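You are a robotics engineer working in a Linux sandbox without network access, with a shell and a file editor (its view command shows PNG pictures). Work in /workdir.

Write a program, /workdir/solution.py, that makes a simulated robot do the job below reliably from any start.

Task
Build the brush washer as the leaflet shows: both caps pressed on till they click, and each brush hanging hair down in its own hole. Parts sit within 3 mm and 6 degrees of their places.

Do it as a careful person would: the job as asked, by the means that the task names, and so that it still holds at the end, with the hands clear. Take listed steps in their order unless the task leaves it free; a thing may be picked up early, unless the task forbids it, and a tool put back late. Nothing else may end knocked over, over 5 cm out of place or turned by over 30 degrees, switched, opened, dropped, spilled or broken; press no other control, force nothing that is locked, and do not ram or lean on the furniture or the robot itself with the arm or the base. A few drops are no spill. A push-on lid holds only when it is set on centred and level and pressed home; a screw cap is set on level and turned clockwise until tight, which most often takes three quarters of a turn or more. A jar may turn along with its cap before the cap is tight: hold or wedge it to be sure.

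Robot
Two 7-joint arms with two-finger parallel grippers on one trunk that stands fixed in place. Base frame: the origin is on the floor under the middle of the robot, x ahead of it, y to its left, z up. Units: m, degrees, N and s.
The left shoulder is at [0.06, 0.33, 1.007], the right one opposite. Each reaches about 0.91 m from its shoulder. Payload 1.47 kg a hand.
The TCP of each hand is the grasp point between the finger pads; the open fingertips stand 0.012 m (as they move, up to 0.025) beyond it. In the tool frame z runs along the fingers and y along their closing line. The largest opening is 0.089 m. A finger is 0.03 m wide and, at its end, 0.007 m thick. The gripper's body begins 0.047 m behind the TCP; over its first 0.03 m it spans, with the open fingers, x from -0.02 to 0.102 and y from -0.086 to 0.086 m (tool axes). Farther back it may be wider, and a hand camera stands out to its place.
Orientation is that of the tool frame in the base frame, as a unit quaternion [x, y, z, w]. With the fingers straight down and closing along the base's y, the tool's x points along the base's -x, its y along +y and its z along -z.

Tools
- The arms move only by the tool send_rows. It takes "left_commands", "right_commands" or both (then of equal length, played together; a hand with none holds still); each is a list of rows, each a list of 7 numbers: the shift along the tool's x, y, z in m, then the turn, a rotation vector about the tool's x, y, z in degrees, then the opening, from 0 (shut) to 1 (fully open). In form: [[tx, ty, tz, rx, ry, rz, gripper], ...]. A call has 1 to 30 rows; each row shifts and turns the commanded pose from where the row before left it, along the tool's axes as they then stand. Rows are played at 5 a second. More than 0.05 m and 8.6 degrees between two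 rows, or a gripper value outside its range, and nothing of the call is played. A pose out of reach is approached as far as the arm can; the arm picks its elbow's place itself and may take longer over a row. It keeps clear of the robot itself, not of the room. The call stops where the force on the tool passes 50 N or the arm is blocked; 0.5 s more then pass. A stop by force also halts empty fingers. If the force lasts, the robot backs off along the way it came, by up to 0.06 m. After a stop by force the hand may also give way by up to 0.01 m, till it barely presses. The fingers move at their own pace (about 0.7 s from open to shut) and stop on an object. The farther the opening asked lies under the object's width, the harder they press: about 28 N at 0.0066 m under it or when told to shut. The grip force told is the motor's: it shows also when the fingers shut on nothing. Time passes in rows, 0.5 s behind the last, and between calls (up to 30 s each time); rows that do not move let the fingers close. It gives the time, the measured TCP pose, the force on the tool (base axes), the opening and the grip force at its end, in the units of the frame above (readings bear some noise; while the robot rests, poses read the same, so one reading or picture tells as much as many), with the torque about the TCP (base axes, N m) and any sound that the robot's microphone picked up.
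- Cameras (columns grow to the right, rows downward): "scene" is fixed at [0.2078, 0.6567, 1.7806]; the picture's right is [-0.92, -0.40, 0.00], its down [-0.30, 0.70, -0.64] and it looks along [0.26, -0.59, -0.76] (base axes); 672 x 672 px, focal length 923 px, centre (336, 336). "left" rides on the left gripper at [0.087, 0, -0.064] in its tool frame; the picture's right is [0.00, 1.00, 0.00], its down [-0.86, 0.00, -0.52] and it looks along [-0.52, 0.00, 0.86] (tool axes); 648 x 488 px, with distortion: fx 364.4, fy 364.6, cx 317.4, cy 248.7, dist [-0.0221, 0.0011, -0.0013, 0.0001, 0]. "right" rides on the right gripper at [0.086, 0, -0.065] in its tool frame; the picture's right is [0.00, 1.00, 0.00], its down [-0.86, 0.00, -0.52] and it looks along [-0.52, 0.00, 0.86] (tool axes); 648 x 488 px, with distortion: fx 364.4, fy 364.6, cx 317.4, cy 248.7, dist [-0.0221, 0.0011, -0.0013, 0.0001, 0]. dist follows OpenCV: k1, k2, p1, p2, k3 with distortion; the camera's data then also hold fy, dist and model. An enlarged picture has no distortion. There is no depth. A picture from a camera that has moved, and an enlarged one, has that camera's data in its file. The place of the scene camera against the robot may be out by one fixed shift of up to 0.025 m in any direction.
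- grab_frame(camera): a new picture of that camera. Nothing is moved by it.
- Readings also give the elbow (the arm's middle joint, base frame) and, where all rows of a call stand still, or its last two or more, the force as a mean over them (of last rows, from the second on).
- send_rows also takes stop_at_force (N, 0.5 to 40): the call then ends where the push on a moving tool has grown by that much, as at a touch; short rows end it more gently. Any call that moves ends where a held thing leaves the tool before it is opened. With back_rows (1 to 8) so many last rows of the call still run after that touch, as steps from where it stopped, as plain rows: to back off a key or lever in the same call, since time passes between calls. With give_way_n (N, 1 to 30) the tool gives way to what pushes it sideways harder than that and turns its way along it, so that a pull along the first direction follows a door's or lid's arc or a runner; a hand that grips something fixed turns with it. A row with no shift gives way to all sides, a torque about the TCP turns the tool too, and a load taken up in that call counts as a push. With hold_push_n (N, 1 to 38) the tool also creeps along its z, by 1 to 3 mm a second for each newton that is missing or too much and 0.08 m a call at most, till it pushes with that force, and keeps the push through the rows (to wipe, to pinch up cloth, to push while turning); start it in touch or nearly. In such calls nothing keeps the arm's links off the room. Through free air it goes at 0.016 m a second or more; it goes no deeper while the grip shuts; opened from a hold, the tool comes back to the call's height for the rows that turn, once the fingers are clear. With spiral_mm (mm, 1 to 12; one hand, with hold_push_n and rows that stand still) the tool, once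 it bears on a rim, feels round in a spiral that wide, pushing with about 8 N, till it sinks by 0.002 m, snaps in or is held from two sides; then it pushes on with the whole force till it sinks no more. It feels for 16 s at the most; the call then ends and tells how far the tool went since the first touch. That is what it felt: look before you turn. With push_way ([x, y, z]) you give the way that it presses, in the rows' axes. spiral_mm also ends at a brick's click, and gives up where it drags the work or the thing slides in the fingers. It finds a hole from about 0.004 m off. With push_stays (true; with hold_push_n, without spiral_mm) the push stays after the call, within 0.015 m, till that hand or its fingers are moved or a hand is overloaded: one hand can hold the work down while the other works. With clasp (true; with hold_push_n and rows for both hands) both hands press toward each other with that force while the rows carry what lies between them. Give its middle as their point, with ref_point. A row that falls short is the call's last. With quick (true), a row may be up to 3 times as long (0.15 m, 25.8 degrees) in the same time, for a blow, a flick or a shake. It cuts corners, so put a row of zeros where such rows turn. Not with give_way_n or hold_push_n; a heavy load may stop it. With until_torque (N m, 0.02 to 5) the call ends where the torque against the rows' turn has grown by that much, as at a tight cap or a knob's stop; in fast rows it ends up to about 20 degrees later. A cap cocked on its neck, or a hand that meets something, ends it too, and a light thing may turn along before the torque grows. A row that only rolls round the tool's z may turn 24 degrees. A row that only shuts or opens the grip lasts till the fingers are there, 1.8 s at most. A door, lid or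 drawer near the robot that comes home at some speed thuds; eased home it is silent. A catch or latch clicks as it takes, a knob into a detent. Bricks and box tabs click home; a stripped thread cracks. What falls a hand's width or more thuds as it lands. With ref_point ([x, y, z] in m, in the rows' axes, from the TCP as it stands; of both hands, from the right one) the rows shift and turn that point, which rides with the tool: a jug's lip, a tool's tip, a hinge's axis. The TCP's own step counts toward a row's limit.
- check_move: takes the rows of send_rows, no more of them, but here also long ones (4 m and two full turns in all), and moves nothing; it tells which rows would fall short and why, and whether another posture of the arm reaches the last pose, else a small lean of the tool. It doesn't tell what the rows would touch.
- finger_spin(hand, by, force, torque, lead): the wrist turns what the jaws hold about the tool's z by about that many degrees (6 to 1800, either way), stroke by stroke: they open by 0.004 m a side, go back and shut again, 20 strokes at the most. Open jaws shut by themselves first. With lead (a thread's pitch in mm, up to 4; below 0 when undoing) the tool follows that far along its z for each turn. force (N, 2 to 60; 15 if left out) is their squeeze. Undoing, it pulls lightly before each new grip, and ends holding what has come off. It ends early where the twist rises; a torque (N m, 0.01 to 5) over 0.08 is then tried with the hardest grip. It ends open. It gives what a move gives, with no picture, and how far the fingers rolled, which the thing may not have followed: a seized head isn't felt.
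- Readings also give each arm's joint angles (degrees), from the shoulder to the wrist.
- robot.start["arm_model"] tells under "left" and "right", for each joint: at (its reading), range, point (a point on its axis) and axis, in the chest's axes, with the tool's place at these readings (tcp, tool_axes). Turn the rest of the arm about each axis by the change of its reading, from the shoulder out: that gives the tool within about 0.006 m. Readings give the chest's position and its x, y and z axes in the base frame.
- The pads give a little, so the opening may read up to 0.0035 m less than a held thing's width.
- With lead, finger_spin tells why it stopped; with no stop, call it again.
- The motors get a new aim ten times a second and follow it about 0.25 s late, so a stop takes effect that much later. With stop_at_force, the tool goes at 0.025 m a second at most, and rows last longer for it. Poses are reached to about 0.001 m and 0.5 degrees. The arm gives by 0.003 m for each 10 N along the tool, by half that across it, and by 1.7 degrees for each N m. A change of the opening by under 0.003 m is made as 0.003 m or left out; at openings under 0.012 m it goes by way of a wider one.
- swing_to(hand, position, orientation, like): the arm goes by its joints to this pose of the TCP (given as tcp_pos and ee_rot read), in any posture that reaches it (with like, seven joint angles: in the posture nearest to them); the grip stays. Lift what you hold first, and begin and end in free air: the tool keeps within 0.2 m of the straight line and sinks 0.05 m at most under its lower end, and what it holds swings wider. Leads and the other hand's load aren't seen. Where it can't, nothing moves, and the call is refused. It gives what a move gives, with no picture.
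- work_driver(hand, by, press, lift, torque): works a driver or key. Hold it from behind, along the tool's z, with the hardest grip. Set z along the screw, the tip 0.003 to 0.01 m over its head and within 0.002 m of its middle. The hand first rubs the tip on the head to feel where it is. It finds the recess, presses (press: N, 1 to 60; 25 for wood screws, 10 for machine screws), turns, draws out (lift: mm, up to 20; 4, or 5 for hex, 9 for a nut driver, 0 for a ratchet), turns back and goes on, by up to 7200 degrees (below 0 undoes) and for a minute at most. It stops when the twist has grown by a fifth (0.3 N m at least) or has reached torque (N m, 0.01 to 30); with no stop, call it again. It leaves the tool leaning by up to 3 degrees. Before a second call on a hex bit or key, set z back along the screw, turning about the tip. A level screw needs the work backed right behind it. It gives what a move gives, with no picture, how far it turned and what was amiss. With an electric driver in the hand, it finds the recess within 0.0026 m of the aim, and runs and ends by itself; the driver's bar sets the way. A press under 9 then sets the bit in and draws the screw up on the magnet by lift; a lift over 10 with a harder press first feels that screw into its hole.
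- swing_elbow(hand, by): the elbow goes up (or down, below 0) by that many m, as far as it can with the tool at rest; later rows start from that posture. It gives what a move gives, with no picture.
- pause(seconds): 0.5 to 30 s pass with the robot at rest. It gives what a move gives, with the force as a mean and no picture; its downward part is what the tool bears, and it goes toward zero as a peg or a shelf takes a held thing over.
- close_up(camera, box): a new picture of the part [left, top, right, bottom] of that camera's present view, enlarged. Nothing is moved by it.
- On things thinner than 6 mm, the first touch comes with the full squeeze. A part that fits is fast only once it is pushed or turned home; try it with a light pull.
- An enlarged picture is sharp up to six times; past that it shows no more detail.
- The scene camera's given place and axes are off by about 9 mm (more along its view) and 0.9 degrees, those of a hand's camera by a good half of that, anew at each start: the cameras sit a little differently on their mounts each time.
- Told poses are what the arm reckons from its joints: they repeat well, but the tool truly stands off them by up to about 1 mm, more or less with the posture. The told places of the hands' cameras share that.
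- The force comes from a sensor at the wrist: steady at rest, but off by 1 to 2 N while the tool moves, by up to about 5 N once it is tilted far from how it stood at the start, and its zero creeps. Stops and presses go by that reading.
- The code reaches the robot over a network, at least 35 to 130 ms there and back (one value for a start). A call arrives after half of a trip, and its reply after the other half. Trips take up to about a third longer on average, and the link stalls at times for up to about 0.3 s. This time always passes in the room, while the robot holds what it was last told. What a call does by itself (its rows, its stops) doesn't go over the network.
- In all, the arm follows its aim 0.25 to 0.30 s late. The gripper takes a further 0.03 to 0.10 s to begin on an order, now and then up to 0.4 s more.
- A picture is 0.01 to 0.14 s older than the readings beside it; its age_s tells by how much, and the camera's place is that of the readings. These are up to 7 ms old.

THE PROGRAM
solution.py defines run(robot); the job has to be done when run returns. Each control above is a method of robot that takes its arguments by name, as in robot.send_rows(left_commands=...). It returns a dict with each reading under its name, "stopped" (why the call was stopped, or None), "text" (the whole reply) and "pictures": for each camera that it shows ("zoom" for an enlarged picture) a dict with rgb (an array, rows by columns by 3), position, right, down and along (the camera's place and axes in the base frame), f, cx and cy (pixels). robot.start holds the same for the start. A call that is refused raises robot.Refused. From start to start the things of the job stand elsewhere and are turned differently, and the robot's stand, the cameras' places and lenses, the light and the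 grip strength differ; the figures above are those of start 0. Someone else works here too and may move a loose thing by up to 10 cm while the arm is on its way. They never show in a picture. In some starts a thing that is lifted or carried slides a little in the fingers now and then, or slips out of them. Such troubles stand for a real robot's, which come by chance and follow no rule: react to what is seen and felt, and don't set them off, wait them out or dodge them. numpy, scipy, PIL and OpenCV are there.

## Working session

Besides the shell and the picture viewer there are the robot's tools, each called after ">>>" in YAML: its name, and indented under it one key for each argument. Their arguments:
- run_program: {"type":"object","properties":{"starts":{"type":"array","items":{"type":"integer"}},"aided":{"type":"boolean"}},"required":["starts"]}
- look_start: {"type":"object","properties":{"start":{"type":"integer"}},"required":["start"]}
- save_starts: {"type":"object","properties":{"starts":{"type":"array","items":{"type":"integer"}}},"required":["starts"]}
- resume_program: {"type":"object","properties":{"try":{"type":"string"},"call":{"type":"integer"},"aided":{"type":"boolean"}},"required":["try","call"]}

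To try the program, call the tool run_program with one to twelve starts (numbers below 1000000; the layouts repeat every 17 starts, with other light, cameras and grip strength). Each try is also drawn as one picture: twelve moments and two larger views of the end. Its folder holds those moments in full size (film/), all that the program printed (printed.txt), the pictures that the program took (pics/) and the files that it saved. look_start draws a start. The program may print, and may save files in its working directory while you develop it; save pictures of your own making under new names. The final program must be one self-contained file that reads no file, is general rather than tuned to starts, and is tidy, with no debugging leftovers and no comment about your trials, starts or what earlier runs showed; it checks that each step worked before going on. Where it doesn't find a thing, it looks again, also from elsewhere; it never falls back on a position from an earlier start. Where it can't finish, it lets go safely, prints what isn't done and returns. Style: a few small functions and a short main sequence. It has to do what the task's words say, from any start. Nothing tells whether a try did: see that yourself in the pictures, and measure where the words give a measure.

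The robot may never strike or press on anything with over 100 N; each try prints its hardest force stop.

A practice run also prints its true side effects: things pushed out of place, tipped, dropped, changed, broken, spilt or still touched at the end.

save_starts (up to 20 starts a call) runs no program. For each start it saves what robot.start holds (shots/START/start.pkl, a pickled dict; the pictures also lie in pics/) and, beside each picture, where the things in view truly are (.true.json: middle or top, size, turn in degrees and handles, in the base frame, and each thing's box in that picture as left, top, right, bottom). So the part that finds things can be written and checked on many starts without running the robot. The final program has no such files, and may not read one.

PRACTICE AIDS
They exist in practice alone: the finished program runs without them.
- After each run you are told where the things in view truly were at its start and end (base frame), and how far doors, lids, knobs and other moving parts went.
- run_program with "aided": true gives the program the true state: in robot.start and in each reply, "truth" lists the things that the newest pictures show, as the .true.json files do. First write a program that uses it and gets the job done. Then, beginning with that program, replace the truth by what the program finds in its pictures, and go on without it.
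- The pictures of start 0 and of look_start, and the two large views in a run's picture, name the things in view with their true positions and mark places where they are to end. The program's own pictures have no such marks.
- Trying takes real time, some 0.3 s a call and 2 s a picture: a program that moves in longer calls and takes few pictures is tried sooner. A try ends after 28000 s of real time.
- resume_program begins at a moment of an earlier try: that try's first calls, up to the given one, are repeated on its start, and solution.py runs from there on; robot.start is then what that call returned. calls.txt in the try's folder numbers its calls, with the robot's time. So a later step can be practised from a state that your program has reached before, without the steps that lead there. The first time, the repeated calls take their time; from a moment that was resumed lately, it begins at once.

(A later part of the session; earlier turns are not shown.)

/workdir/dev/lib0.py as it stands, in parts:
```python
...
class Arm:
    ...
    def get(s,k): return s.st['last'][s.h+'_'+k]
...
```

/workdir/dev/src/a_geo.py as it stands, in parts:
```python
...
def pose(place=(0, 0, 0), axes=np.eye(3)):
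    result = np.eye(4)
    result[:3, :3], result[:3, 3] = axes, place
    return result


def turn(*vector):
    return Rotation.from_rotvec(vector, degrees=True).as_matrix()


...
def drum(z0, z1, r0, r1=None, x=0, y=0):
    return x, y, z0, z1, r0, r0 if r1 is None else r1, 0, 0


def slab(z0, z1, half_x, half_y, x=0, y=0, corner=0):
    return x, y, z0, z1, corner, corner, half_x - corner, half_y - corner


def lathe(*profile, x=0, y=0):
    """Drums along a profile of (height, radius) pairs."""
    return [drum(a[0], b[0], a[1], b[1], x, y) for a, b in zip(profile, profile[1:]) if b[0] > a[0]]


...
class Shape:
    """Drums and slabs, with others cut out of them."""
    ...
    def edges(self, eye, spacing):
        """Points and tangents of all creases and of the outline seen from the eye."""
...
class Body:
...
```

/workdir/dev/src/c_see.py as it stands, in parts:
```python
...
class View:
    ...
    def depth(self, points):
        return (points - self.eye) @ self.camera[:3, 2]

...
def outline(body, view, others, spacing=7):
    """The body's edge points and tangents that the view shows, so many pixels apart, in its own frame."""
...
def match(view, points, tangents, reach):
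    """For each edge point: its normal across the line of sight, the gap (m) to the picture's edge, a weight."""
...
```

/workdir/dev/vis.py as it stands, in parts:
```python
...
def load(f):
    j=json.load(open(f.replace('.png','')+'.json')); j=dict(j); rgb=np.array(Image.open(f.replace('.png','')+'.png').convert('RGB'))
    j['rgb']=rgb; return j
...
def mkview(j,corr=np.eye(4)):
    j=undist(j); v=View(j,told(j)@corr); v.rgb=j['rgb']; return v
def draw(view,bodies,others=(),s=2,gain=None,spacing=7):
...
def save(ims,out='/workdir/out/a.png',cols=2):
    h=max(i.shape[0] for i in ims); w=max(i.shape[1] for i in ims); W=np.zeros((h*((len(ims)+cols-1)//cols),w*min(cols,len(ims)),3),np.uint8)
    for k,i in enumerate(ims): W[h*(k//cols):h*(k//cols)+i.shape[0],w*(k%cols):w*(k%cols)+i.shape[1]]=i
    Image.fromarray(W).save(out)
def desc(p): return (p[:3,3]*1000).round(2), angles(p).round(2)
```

View /workdir/out/a.png

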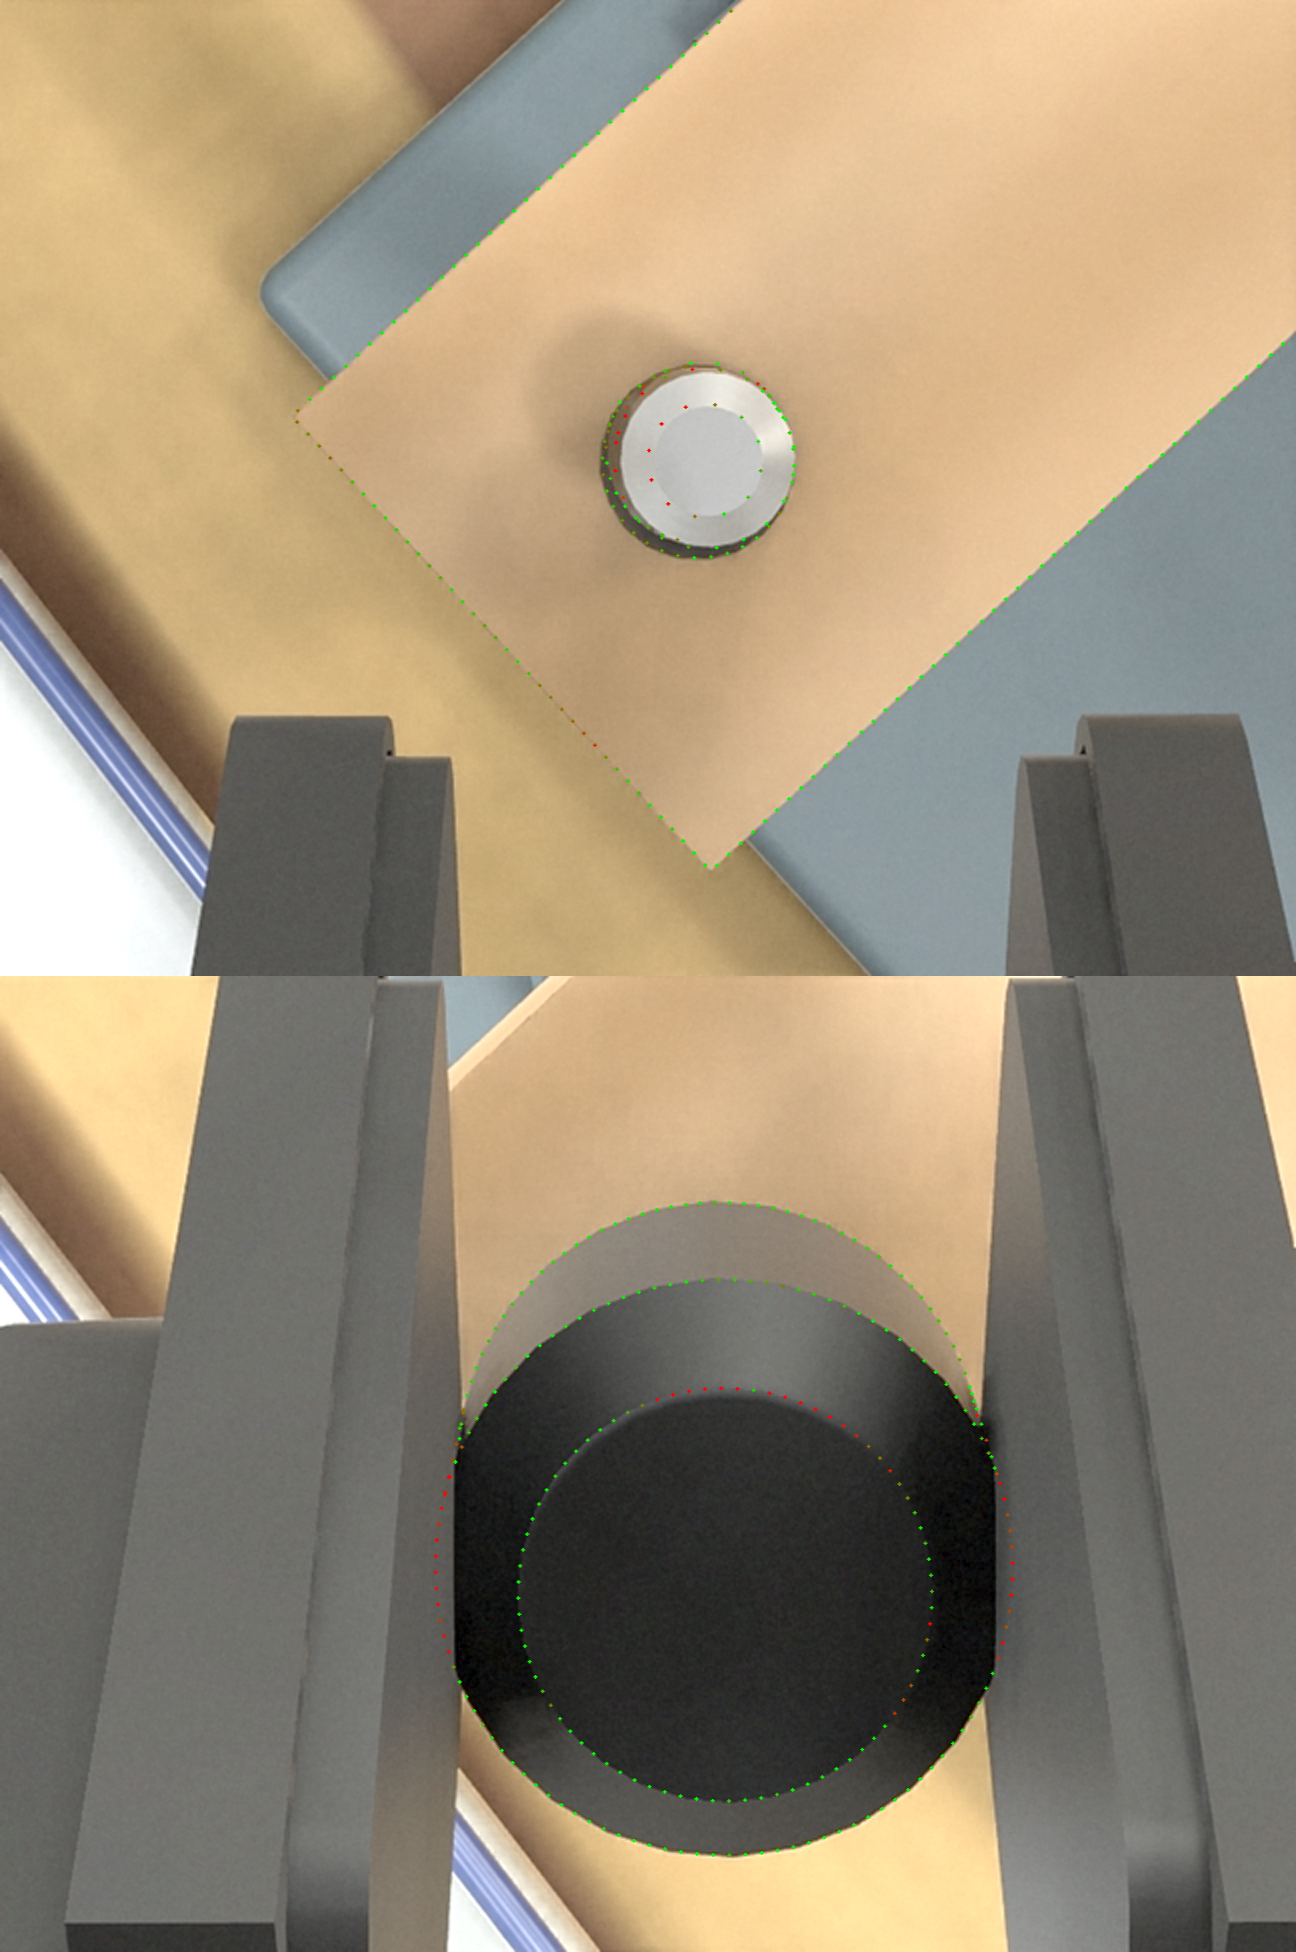

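View /workdir/out/b.png

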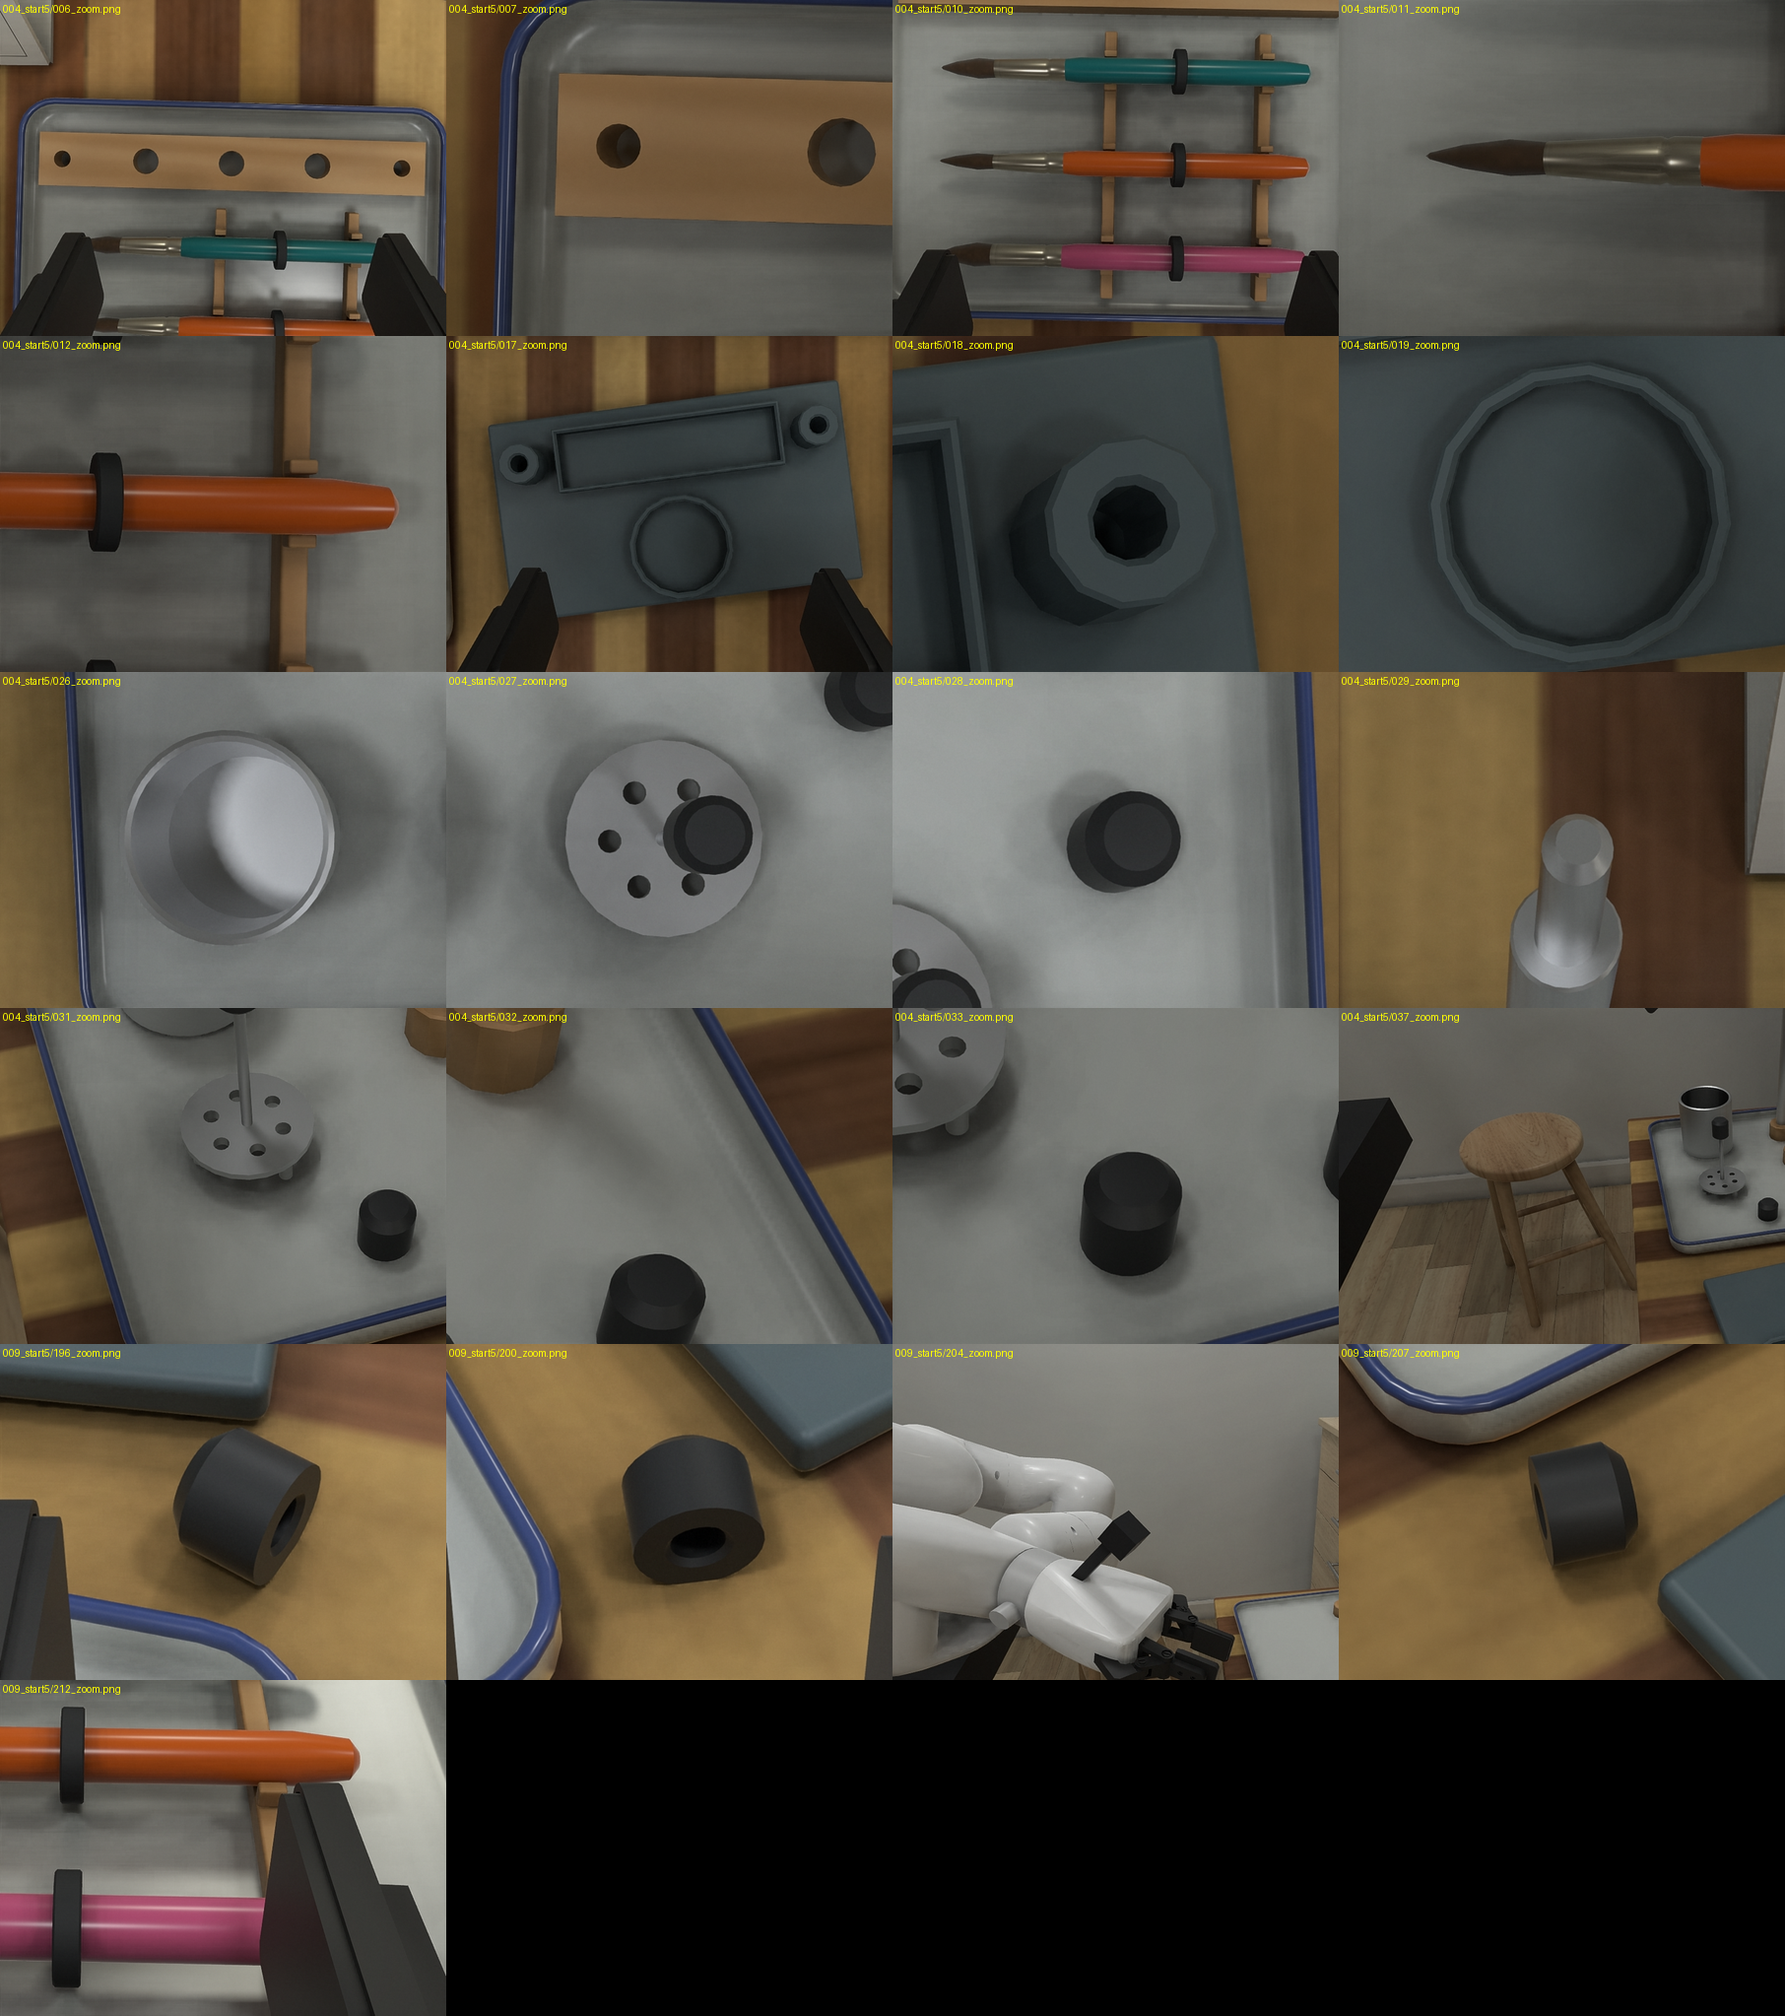

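```bash
cd /workdir && cat > dev/dims.py <<'EOF'
exec(open('/workdir/dev/vis.py').read())
from scipy.spatial import cKDTree
def at(V,u,v,z):
    d=V.camera[:3,:3]@np.r_[(np.array([u,v])-V.centre)/V.focal,1]; return V.eye+d*(z-V.eye[2])/d[2]
def refine(make,par,fixed,items,slack=(10,10,10,1,1,3),iters=5,others={},reach=(5,4,3,2.5,2)):
    names=[k for k in par if k not in fixed]
    for it in range(iters):
        S=make(**par); H=np.eye(len(names))/1.0**2; g=np.zeros(len(names)); qs=[]
        Sp=[make(**{**par,k:par[k]+.1}) for k in names]
        for k,(V,b) in enumerate(items):
            b.shape=S; o=others.get(k,[]); qs.append(fit(b,V,o,slack,reaches=(4,3,2,2)))
            P,T=outline(b,V,o,4); W=put(b.pose,P); n,gap,w=match(V,W,T@b.pose[:3,:3].T,reach[min(it,len(reach)-1)])
            eye=put(inverse(b.pose),V.eye); no=n@b.pose[:3,:3]; cols=[]
            def near(S2):
                P2,T2=S2.edges(eye,.00015); i=cKDTree(np.c_[P2,1e-3*T2*T2]).query(np.c_[P,1e-3*T*T])[1]; return ((P2[i]-P)*no).sum(1)
            d0=near(S)
            for S2 in Sp: cols.append(np.clip((near(S2)-d0)/.1,-2e-3,2e-3))
            A=np.hstack([n,np.cross(W-b.pose[:3,3],n),np.array(cols).T]); ww=w/np.hypot(.5*V.depth(W)/V.focal,5e-5)**2*60/len(P)
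            Hh=(A.T*ww)@A; gg=(A.T*ww)@gap; Hh[:6,:6]+=np.diag((np.r_[np.array(slack[:3])*MM,np.radians(slack[3:])]+1e-7)**-2)
            X=np.linalg.solve(Hh[:6,:6],Hh[:6,6:]); H+=Hh[6:,6:]-Hh[6:,:6]@X; g+=gg[6:]-X.T@gg[:6]
        d=np.linalg.solve(H,g); sd=np.sqrt(np.diag(np.linalg.inv(H)))
        for k,x in zip(names,d): par[k]+=x
    print({k:f'{par[k]:.2f}+-{s:.2f}' for k,s in zip(names,sd)},np.round(qs,2))
    return par
def start(shape,V,own,uv,z,axes=np.eye(3),slack=(10,10,10,1,1,3)):
    b=Body(shape,pose(at(V,*uv,z)-axes@np.array(own)*MM,axes)); pv=put(b.pose,np.array(own)*MM)
    fit(b,V,[],slack,pivot=pv,reaches=(30,24,20,16,12,10,8,6,4,3)); return b
EOF
cat > /tmp/t.py <<'EOF'
exec(open('/workdir/dev/dims.py').read())
def base(hx,hy,ch,zt,ro,ri,zr,ry,fx,fy,fw,zf,sy,so,si,sc,zs,zc,sx,fcy):
    B=lambda m:[b for s in(-1,1) for b in m(sx*s)]
    return Shape([slab(ch,zt-ch,hx,hy,corner=ch*2),(0,0,zt-ch,zt,ch*2,ch,hx-2*ch,hy-2*ch), drum(zt, zr, ro, y=ry), slab(zt, zf, fx, fy, y=fcy),*B(lambda x: [drum(zt, zs, so, x=x, y=sy)])],
             [drum(zt, zr, ri, y=ry), slab(zt, zf, fx-fw, fy-fw, y=fcy),*B(lambda x: lathe((zt, si), (zs-zc, si), (zs, sc), x=x, y=sy))])
par=dict(hx=120,hy=67,ch=1.5,zt=12,ro=33.7,ri=30.5,zr=18,ry=-30,fx=75,fy=21,fw=3,zf=18,sy=36,so=12.5,si=5.4,sc=6.5,zs=28,zc=1.2,sx=95,fcy=36)
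items=[]
for r in ('010_start11','010_start4'):
    d=pickle.load(open(f'runs/{r}/data.pkl','rb')); tb=[t for t in d['truth'] if t['name']=='washer base'][0]
    for v in d['views']:
        if v['tag']!='calib': continue
        V=mkview(v['pic']); b=Body(base(**par),pose([*tb['centre'][:2],TABLE],turn(0,0,tb['yaw'])))
        q=fit(b,V,[],(20,20,20,1,1,5),reaches=(24,20,16,12,8,6)); q=fit(b,V,[],(20,20,20,1,1,5))
        if q>.5: items.append((V,b))
V=mkview(load('runs/004_start5/pics/017_zoom')); b=Body(base(**par),pose([.64,-.137,TABLE],turn(0,0,-83))); fit(b,V,[],(20,20,20,1,1,5),reaches=(24,20,16,12,8,6,4,3)); items.append((V,b))
for f in ('018','019'): items.append((mkview(load(f'runs/004_start5/pics/{f}_zoom')),Body(b.shape,b.pose.copy())))
for V,b in items[-2:]: fit(b,V,[],(2,2,2,.3,.3,.3))
print(len(items)); items=items[::2]+items[-2:-1]
par=refine(base,par,('sx','zt','sy'),items,iters=4)
save([draw(V,[b],spacing=9,s=1.5) for V,b in [items[0],items[3],items[-2],items[-1]]])
EOF
time python3 /tmp/t.py
```

```text
19
{'hx': '119.31+-0.09', 'hy': '67.48+-0.06', 'ch': '0.36+-0.05', 'ro': '33.71+-0.05', 'ri': '30.46+-0.04', 'zr': '17.48+-0.18', 'ry': '-29.98+-0.05', 'fx': '74.75+-0.06', 'fy': '20.93+-0.04', 'fw': '2.68+-0.04', 'zf': '18.03+-0.11', 'so': '12.46+-0.03', 'si': '5.37+-0.03', 'sc': '6.51+-0.05', 'zs': '27.81+-0.16', 'zc': '0.77+-0.14', 'fcy': '36.00+-0.05'} [0.76 0.74 0.72 0.7  0.77 0.72 0.74 0.69 0.67 0.36 0.53]
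real	0m41.393s
user	0m40.575s
sys	0m0.961s
```

View /workdir/out/a.png

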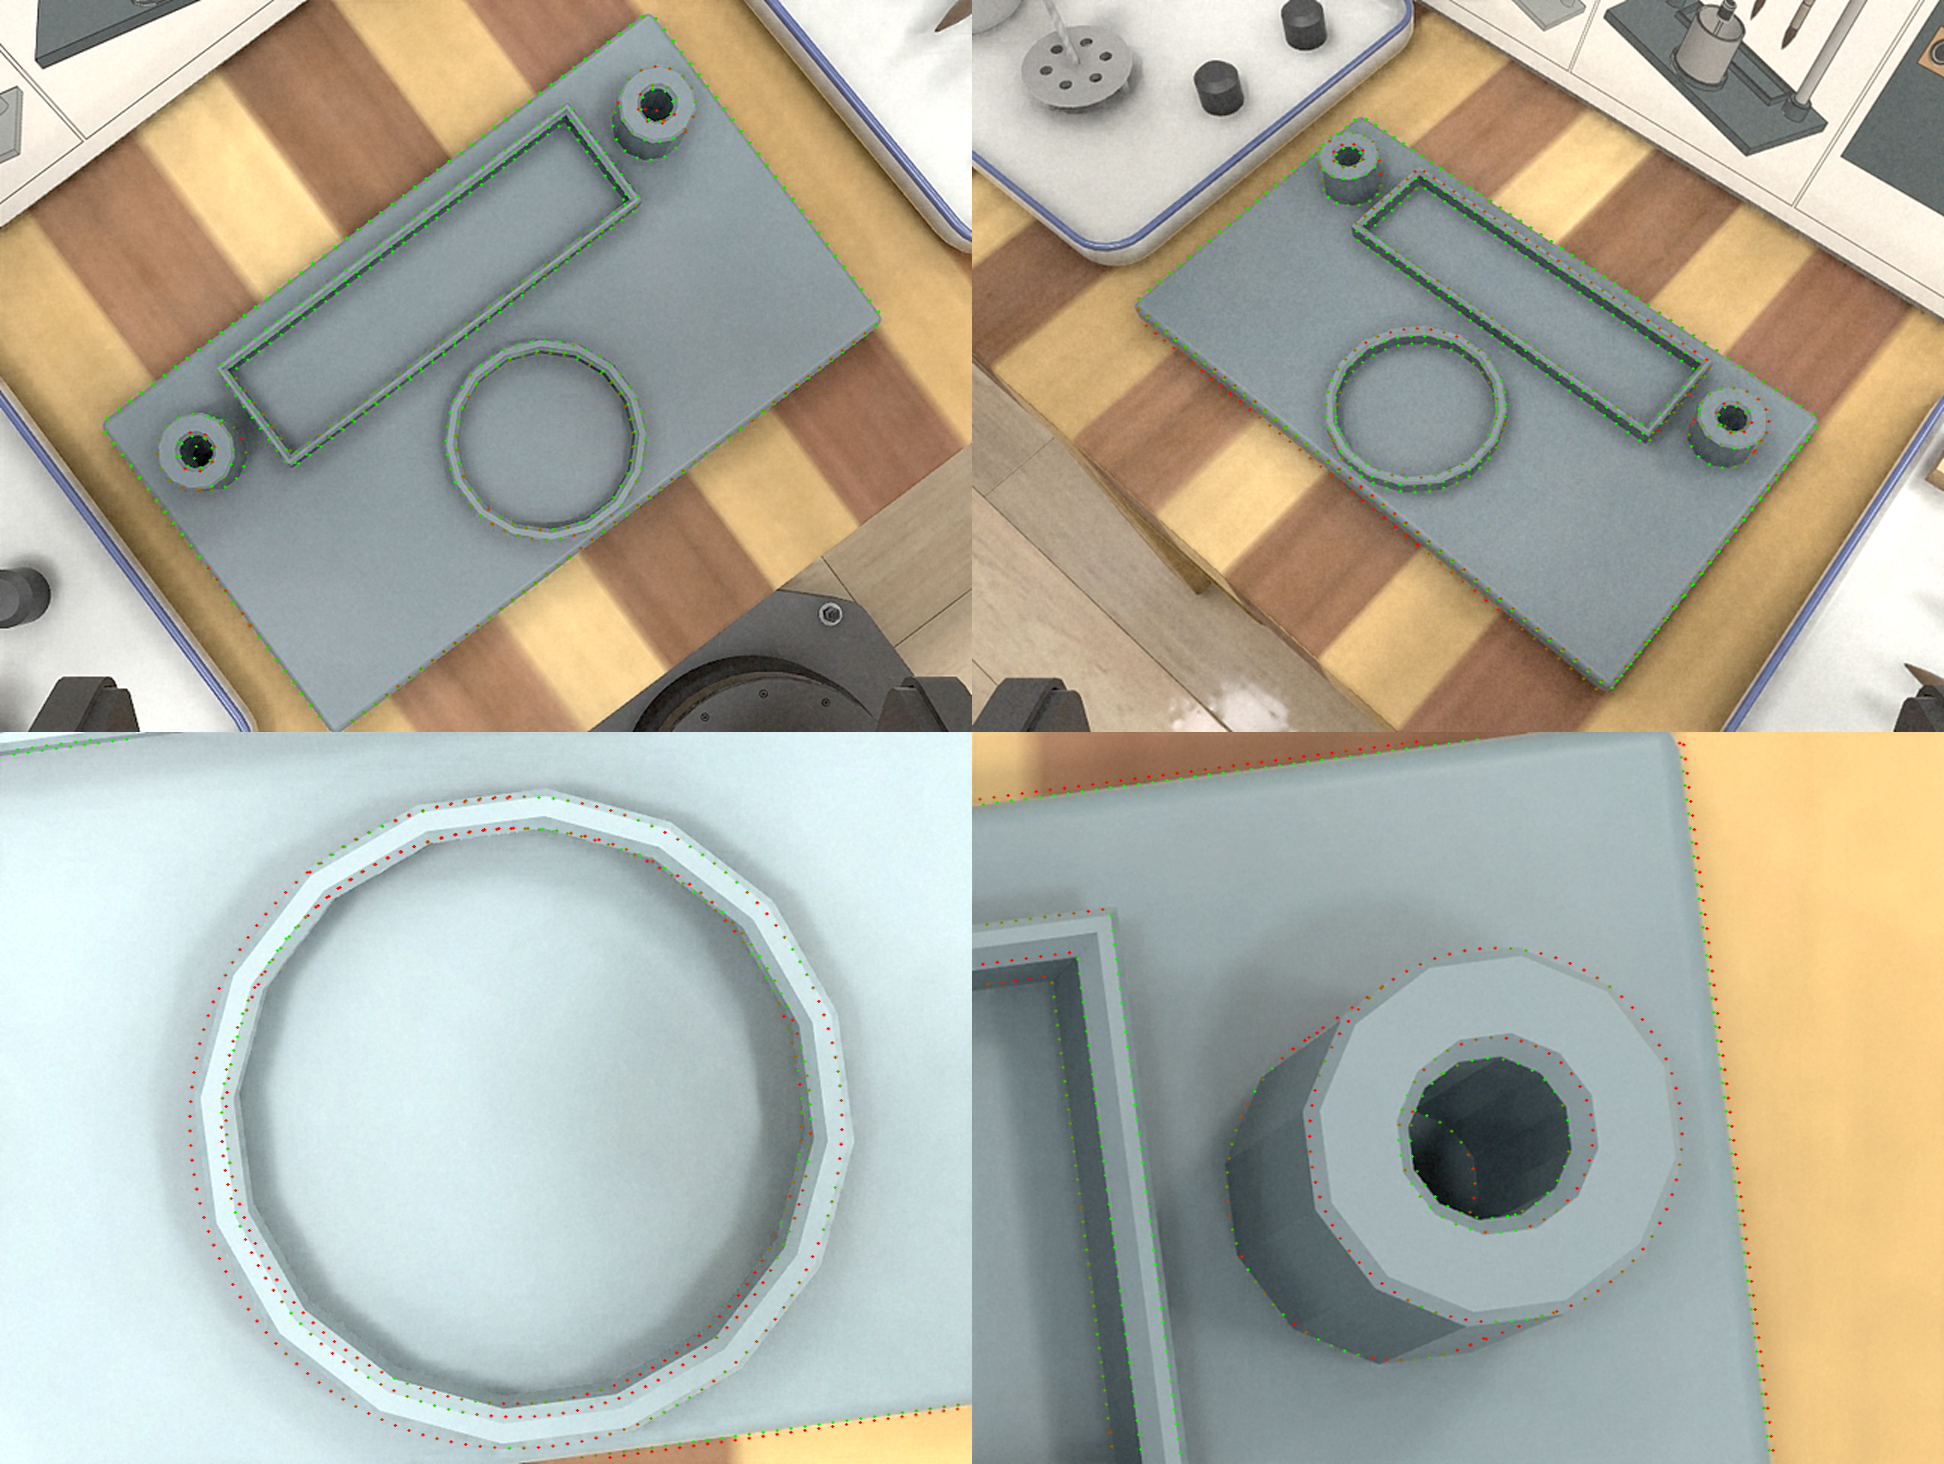

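```bash
cd /workdir && cat > /tmp/t.py <<'EOF'
exec(open('/workdir/dev/dims.py').read())
def base(hx,hy,z0,z1,zt,ro,ri,zr,ry,fx,fy,fw,zf,sy,so,si,zs,zi,sx,fcy):
    B=lambda m:[b for s in(-1,1) for b in m(sx*s)]
    return Shape([slab(z0,z1,hx,hy,corner=3), drum(zt, zr, ro, y=ry), slab(zt, zf, fx, fy, y=fcy),*B(lambda x: [drum(zt, zs, so, x=x, y=sy)])],
             [drum(zt, zr, ri, y=ry), slab(zt, zf, fx-fw, fy-fw, y=fcy),*B(lambda x: [drum(zt,zs,si, x=x, y=sy)])])
par=dict(hx=120,hy=68,z0=2,z1=10,zt=12,ro=33.7,ri=30.5,zr=17.3,ry=-30,fx=75,fy=21,fw=3,zf=17.5,sy=36,so=12.5,si=5.4,zs=27.3,zi=0,sx=95,fcy=36)
items=[]
for r in ('010_start11','010_start4'):
    d=pickle.load(open(f'runs/{r}/data.pkl','rb')); tb=[t for t in d['truth'] if t['name']=='washer base'][0]
    for v in d['views']:
        if v['tag']!='calib': continue
        V=mkview(v['pic']); b=Body(base(**par),pose([*tb['centre'][:2],TABLE],turn(0,0,tb['yaw'])))
        q=fit(b,V,[],(20,20,20,1,1,5),reaches=(24,20,16,12,8,6)); q=fit(b,V,[],(20,20,20,1,1,5))
        if q>.5: items.append((V,b))
par=refine(base,par,('sx','zt','sy','zi'),items,iters=4,reach=(3,2.5,2))
par=refine(base,par,('sx','zt','sy','zi'),items,iters=3,reach=(2,))
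for V,b in items: print(desc(b.pose))
EOF
time python3 /tmp/t.py
cat > /tmp/t2.py <<'EOF'
exec(open('/workdir/dev/dims.py').read())
L=lambda r,f:mkview(load(f'runs/{r}_start5/pics/{f}'))
ims=[]
# pot
pot=lambda ro,ri,h,fl:Shape([drum(0,h,ro)],[drum(fl,h,ri)])
par=dict(ro=29,ri=26,h=56,fl=3); S=pot(**par)
V=L('004','026_zoom'); it=[(V,start(S,V,(0,0,56),(333,240),.815))]
V=L('005','023_left'); it+=[(V,start(S,V,(0,0,56),(327,398),.91,slack=(20,20,20,1,1,0)))]
V=L('005','009_zoom'); it+=[(V,start(S,V,(0,0,56),(211,276),.82))]
V=L('005','068_zoom'); it+=[(V,start(S,V,(0,0,56),(268,383),.828))]
refine(pot,par,('ro','h'),it); ims+=[draw(V,[b],s=1) for V,b in it]
def sieve(z0,z1,r,rs,zk,rk,zc,rt,rh,rr): return Shape([drum(z0,z1,r),drum(z1,zk,rs),*lathe((zk,rk),(zc,rk),(74,rt))],[drum(z0,z1,rh,x=rr*np.cos(a),y=rr*np.sin(a)) for a in np.arange(6)*np.pi/3])
par=dict(z0=10,z1=13,r=24.3,rs=2,zk=58,rk=8,zc=72,rt=6,rh=2.8,rr=13.5); S=sieve(**par); A=turn(0,0,-87)
V=L('004','027_zoom'); it=[(V,start(S,V,(0,0,13),(316,241),.772,A))]
V=L('004','031_zoom'); it+=[(V,start(S,V,(0,0,13),(359,170),.777,A))]
V=L('004','037_zoom'); it+=[(V,start(S,V,(0,0,13),(557,251),.777,A))]
d=pickle.load(open(f'runs/010_start11/data.pkl','rb')); V=mkview([v for v in d['views'] if v['tag']=='trayzoom'][0]['pic']); it+=[(V,start(S,V,(0,0,13),(407,236),.770,turn(0,0,-90)))]
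V=mkview([v for v in d['views'] if v['tag']=='calib'][6]['pic']); it+=[(V,start(S,V,(0,0,13),(70,43),.779,turn(0,0,-90)))]
refine(sieve,par,('r',),it,iters=8); ims+=[draw(V,[b],s=1) for V,b in it]
save(ims,cols=3)
EOF
python3 /tmp/t2.py
```

```text
{'hx': '119.91+-0.08', 'hy': '67.90+-0.05', 'z0': '4.38+-0.28', 'z1': '10.37+-0.14', 'ro': '33.73+-0.04', 'ri': '30.31+-0.04', 'zr': '17.47+-0.17', 'ry': '-30.01+-0.06', 'fx': '74.78+-0.06', 'fy': '20.93+-0.03', 'fw': '2.71+-0.04', 'zf': '18.05+-0.10', 'so': '12.36+-0.04', 'si': '5.18+-0.06', 'zs': '27.30+-0.16', 'fcy': '35.97+-0.05'} [0.83 0.81 0.78 0.8  0.78 0.78 0.77 0.75 0.84 0.82 0.8  0.8  0.81 0.81 0.8  0.79]
{'hx': '119.91+-0.08', 'hy': '67.90+-0.05', 'z0': '4.38+-0.28', 'z1': '10.38+-0.14', 'ro': '33.73+-0.04', 'ri': '30.28+-0.04', 'zr': '17.54+-0.17', 'ry': '-30.04+-0.06', 'fx': '74.78+-0.06', 'fy': '20.93+-0.03', 'fw': '2.71+-0.04', 'zf': '18.05+-0.10', 'so': '12.36+-0.04', 'si': '5.18+-0.06', 'zs': '27.31+-0.16', 'fcy': '35.98+-0.05'} [0.82 0.82 0.79 0.8  0.78 0.78 0.77 0.75 0.84 0.82 0.8  0.8  0.81 0.81 0.8  0.79]
(array([471.78,  19.41, 754.42]), array([ -0.  ,   0.22, -89.87]))
(array([473.94,  19.02, 754.6 ]), array([  0.16,   0.17, -89.8 ]))
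(array([473.5 ,  18.46, 754.9 ]), array([ -0.12,   0.4 , -89.81]))
(array([471.28,  19.46, 754.72]), array([  0.19,  -0.01, -89.84]))
(array([477.41,  20.58, 762.95]), array([  0.4 ,   0.22, -90.22]))
(array([476.71,  22.81, 763.32]), array([  0.25,   0.36, -90.19]))
(array([476.26,  19.87, 764.19]), array([  0.24,   0.57, -90.05]))
(array([475.12,  18.38, 763.44]), array([  0.53,   0.05, -90.16]))
(array([692.38, -87.2 , 754.25]), array([ -0.47,  -0.11, -92.66]))
(array([696.78, -87.3 , 754.64]), array([  0.22,  -0.38, -92.66]))
(array([693.98, -88.39, 754.33]), array([ -0.22,   0.  , -92.75]))
(array([693.8 , -88.32, 754.38]), array([ -0.19,   0.02, -92.77]))
(array([692.04, -81.07, 758.6 ]), array([ -0.38,  -0.38, -92.  ]))
(array([692.05, -83.8 , 758.19]), array([  0.17,  -0.54, -92.06]))
(array([692.69, -81.44, 757.57]), array([ -0.23,  -0.34, -92.1 ]))
(array([693.6 , -79.74, 757.96]), array([ -0.3 ,  -0.28, -92.04]))
{'ri': '25.91+-0.03', 'fl': '4.24+-0.22'} [0.79 0.67 0.6  0.78]
{'z0': '10.08+-0.34', 'z1': '12.08+-0.33', 'rs': '1.96+-0.04', 'zk': '59.08+-0.29', 'rk': '7.88+-0.03', 'zc': '71.84+-0.23', 'rt': '5.96+-0.04', 'rh': '2.77+-0.02', 'rr': '13.44+-0.03'} [0.88 0.75 0.7  0.82 0.58]
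real	1m8.627s
user	1m5.850s
sys	0m1.849s
```

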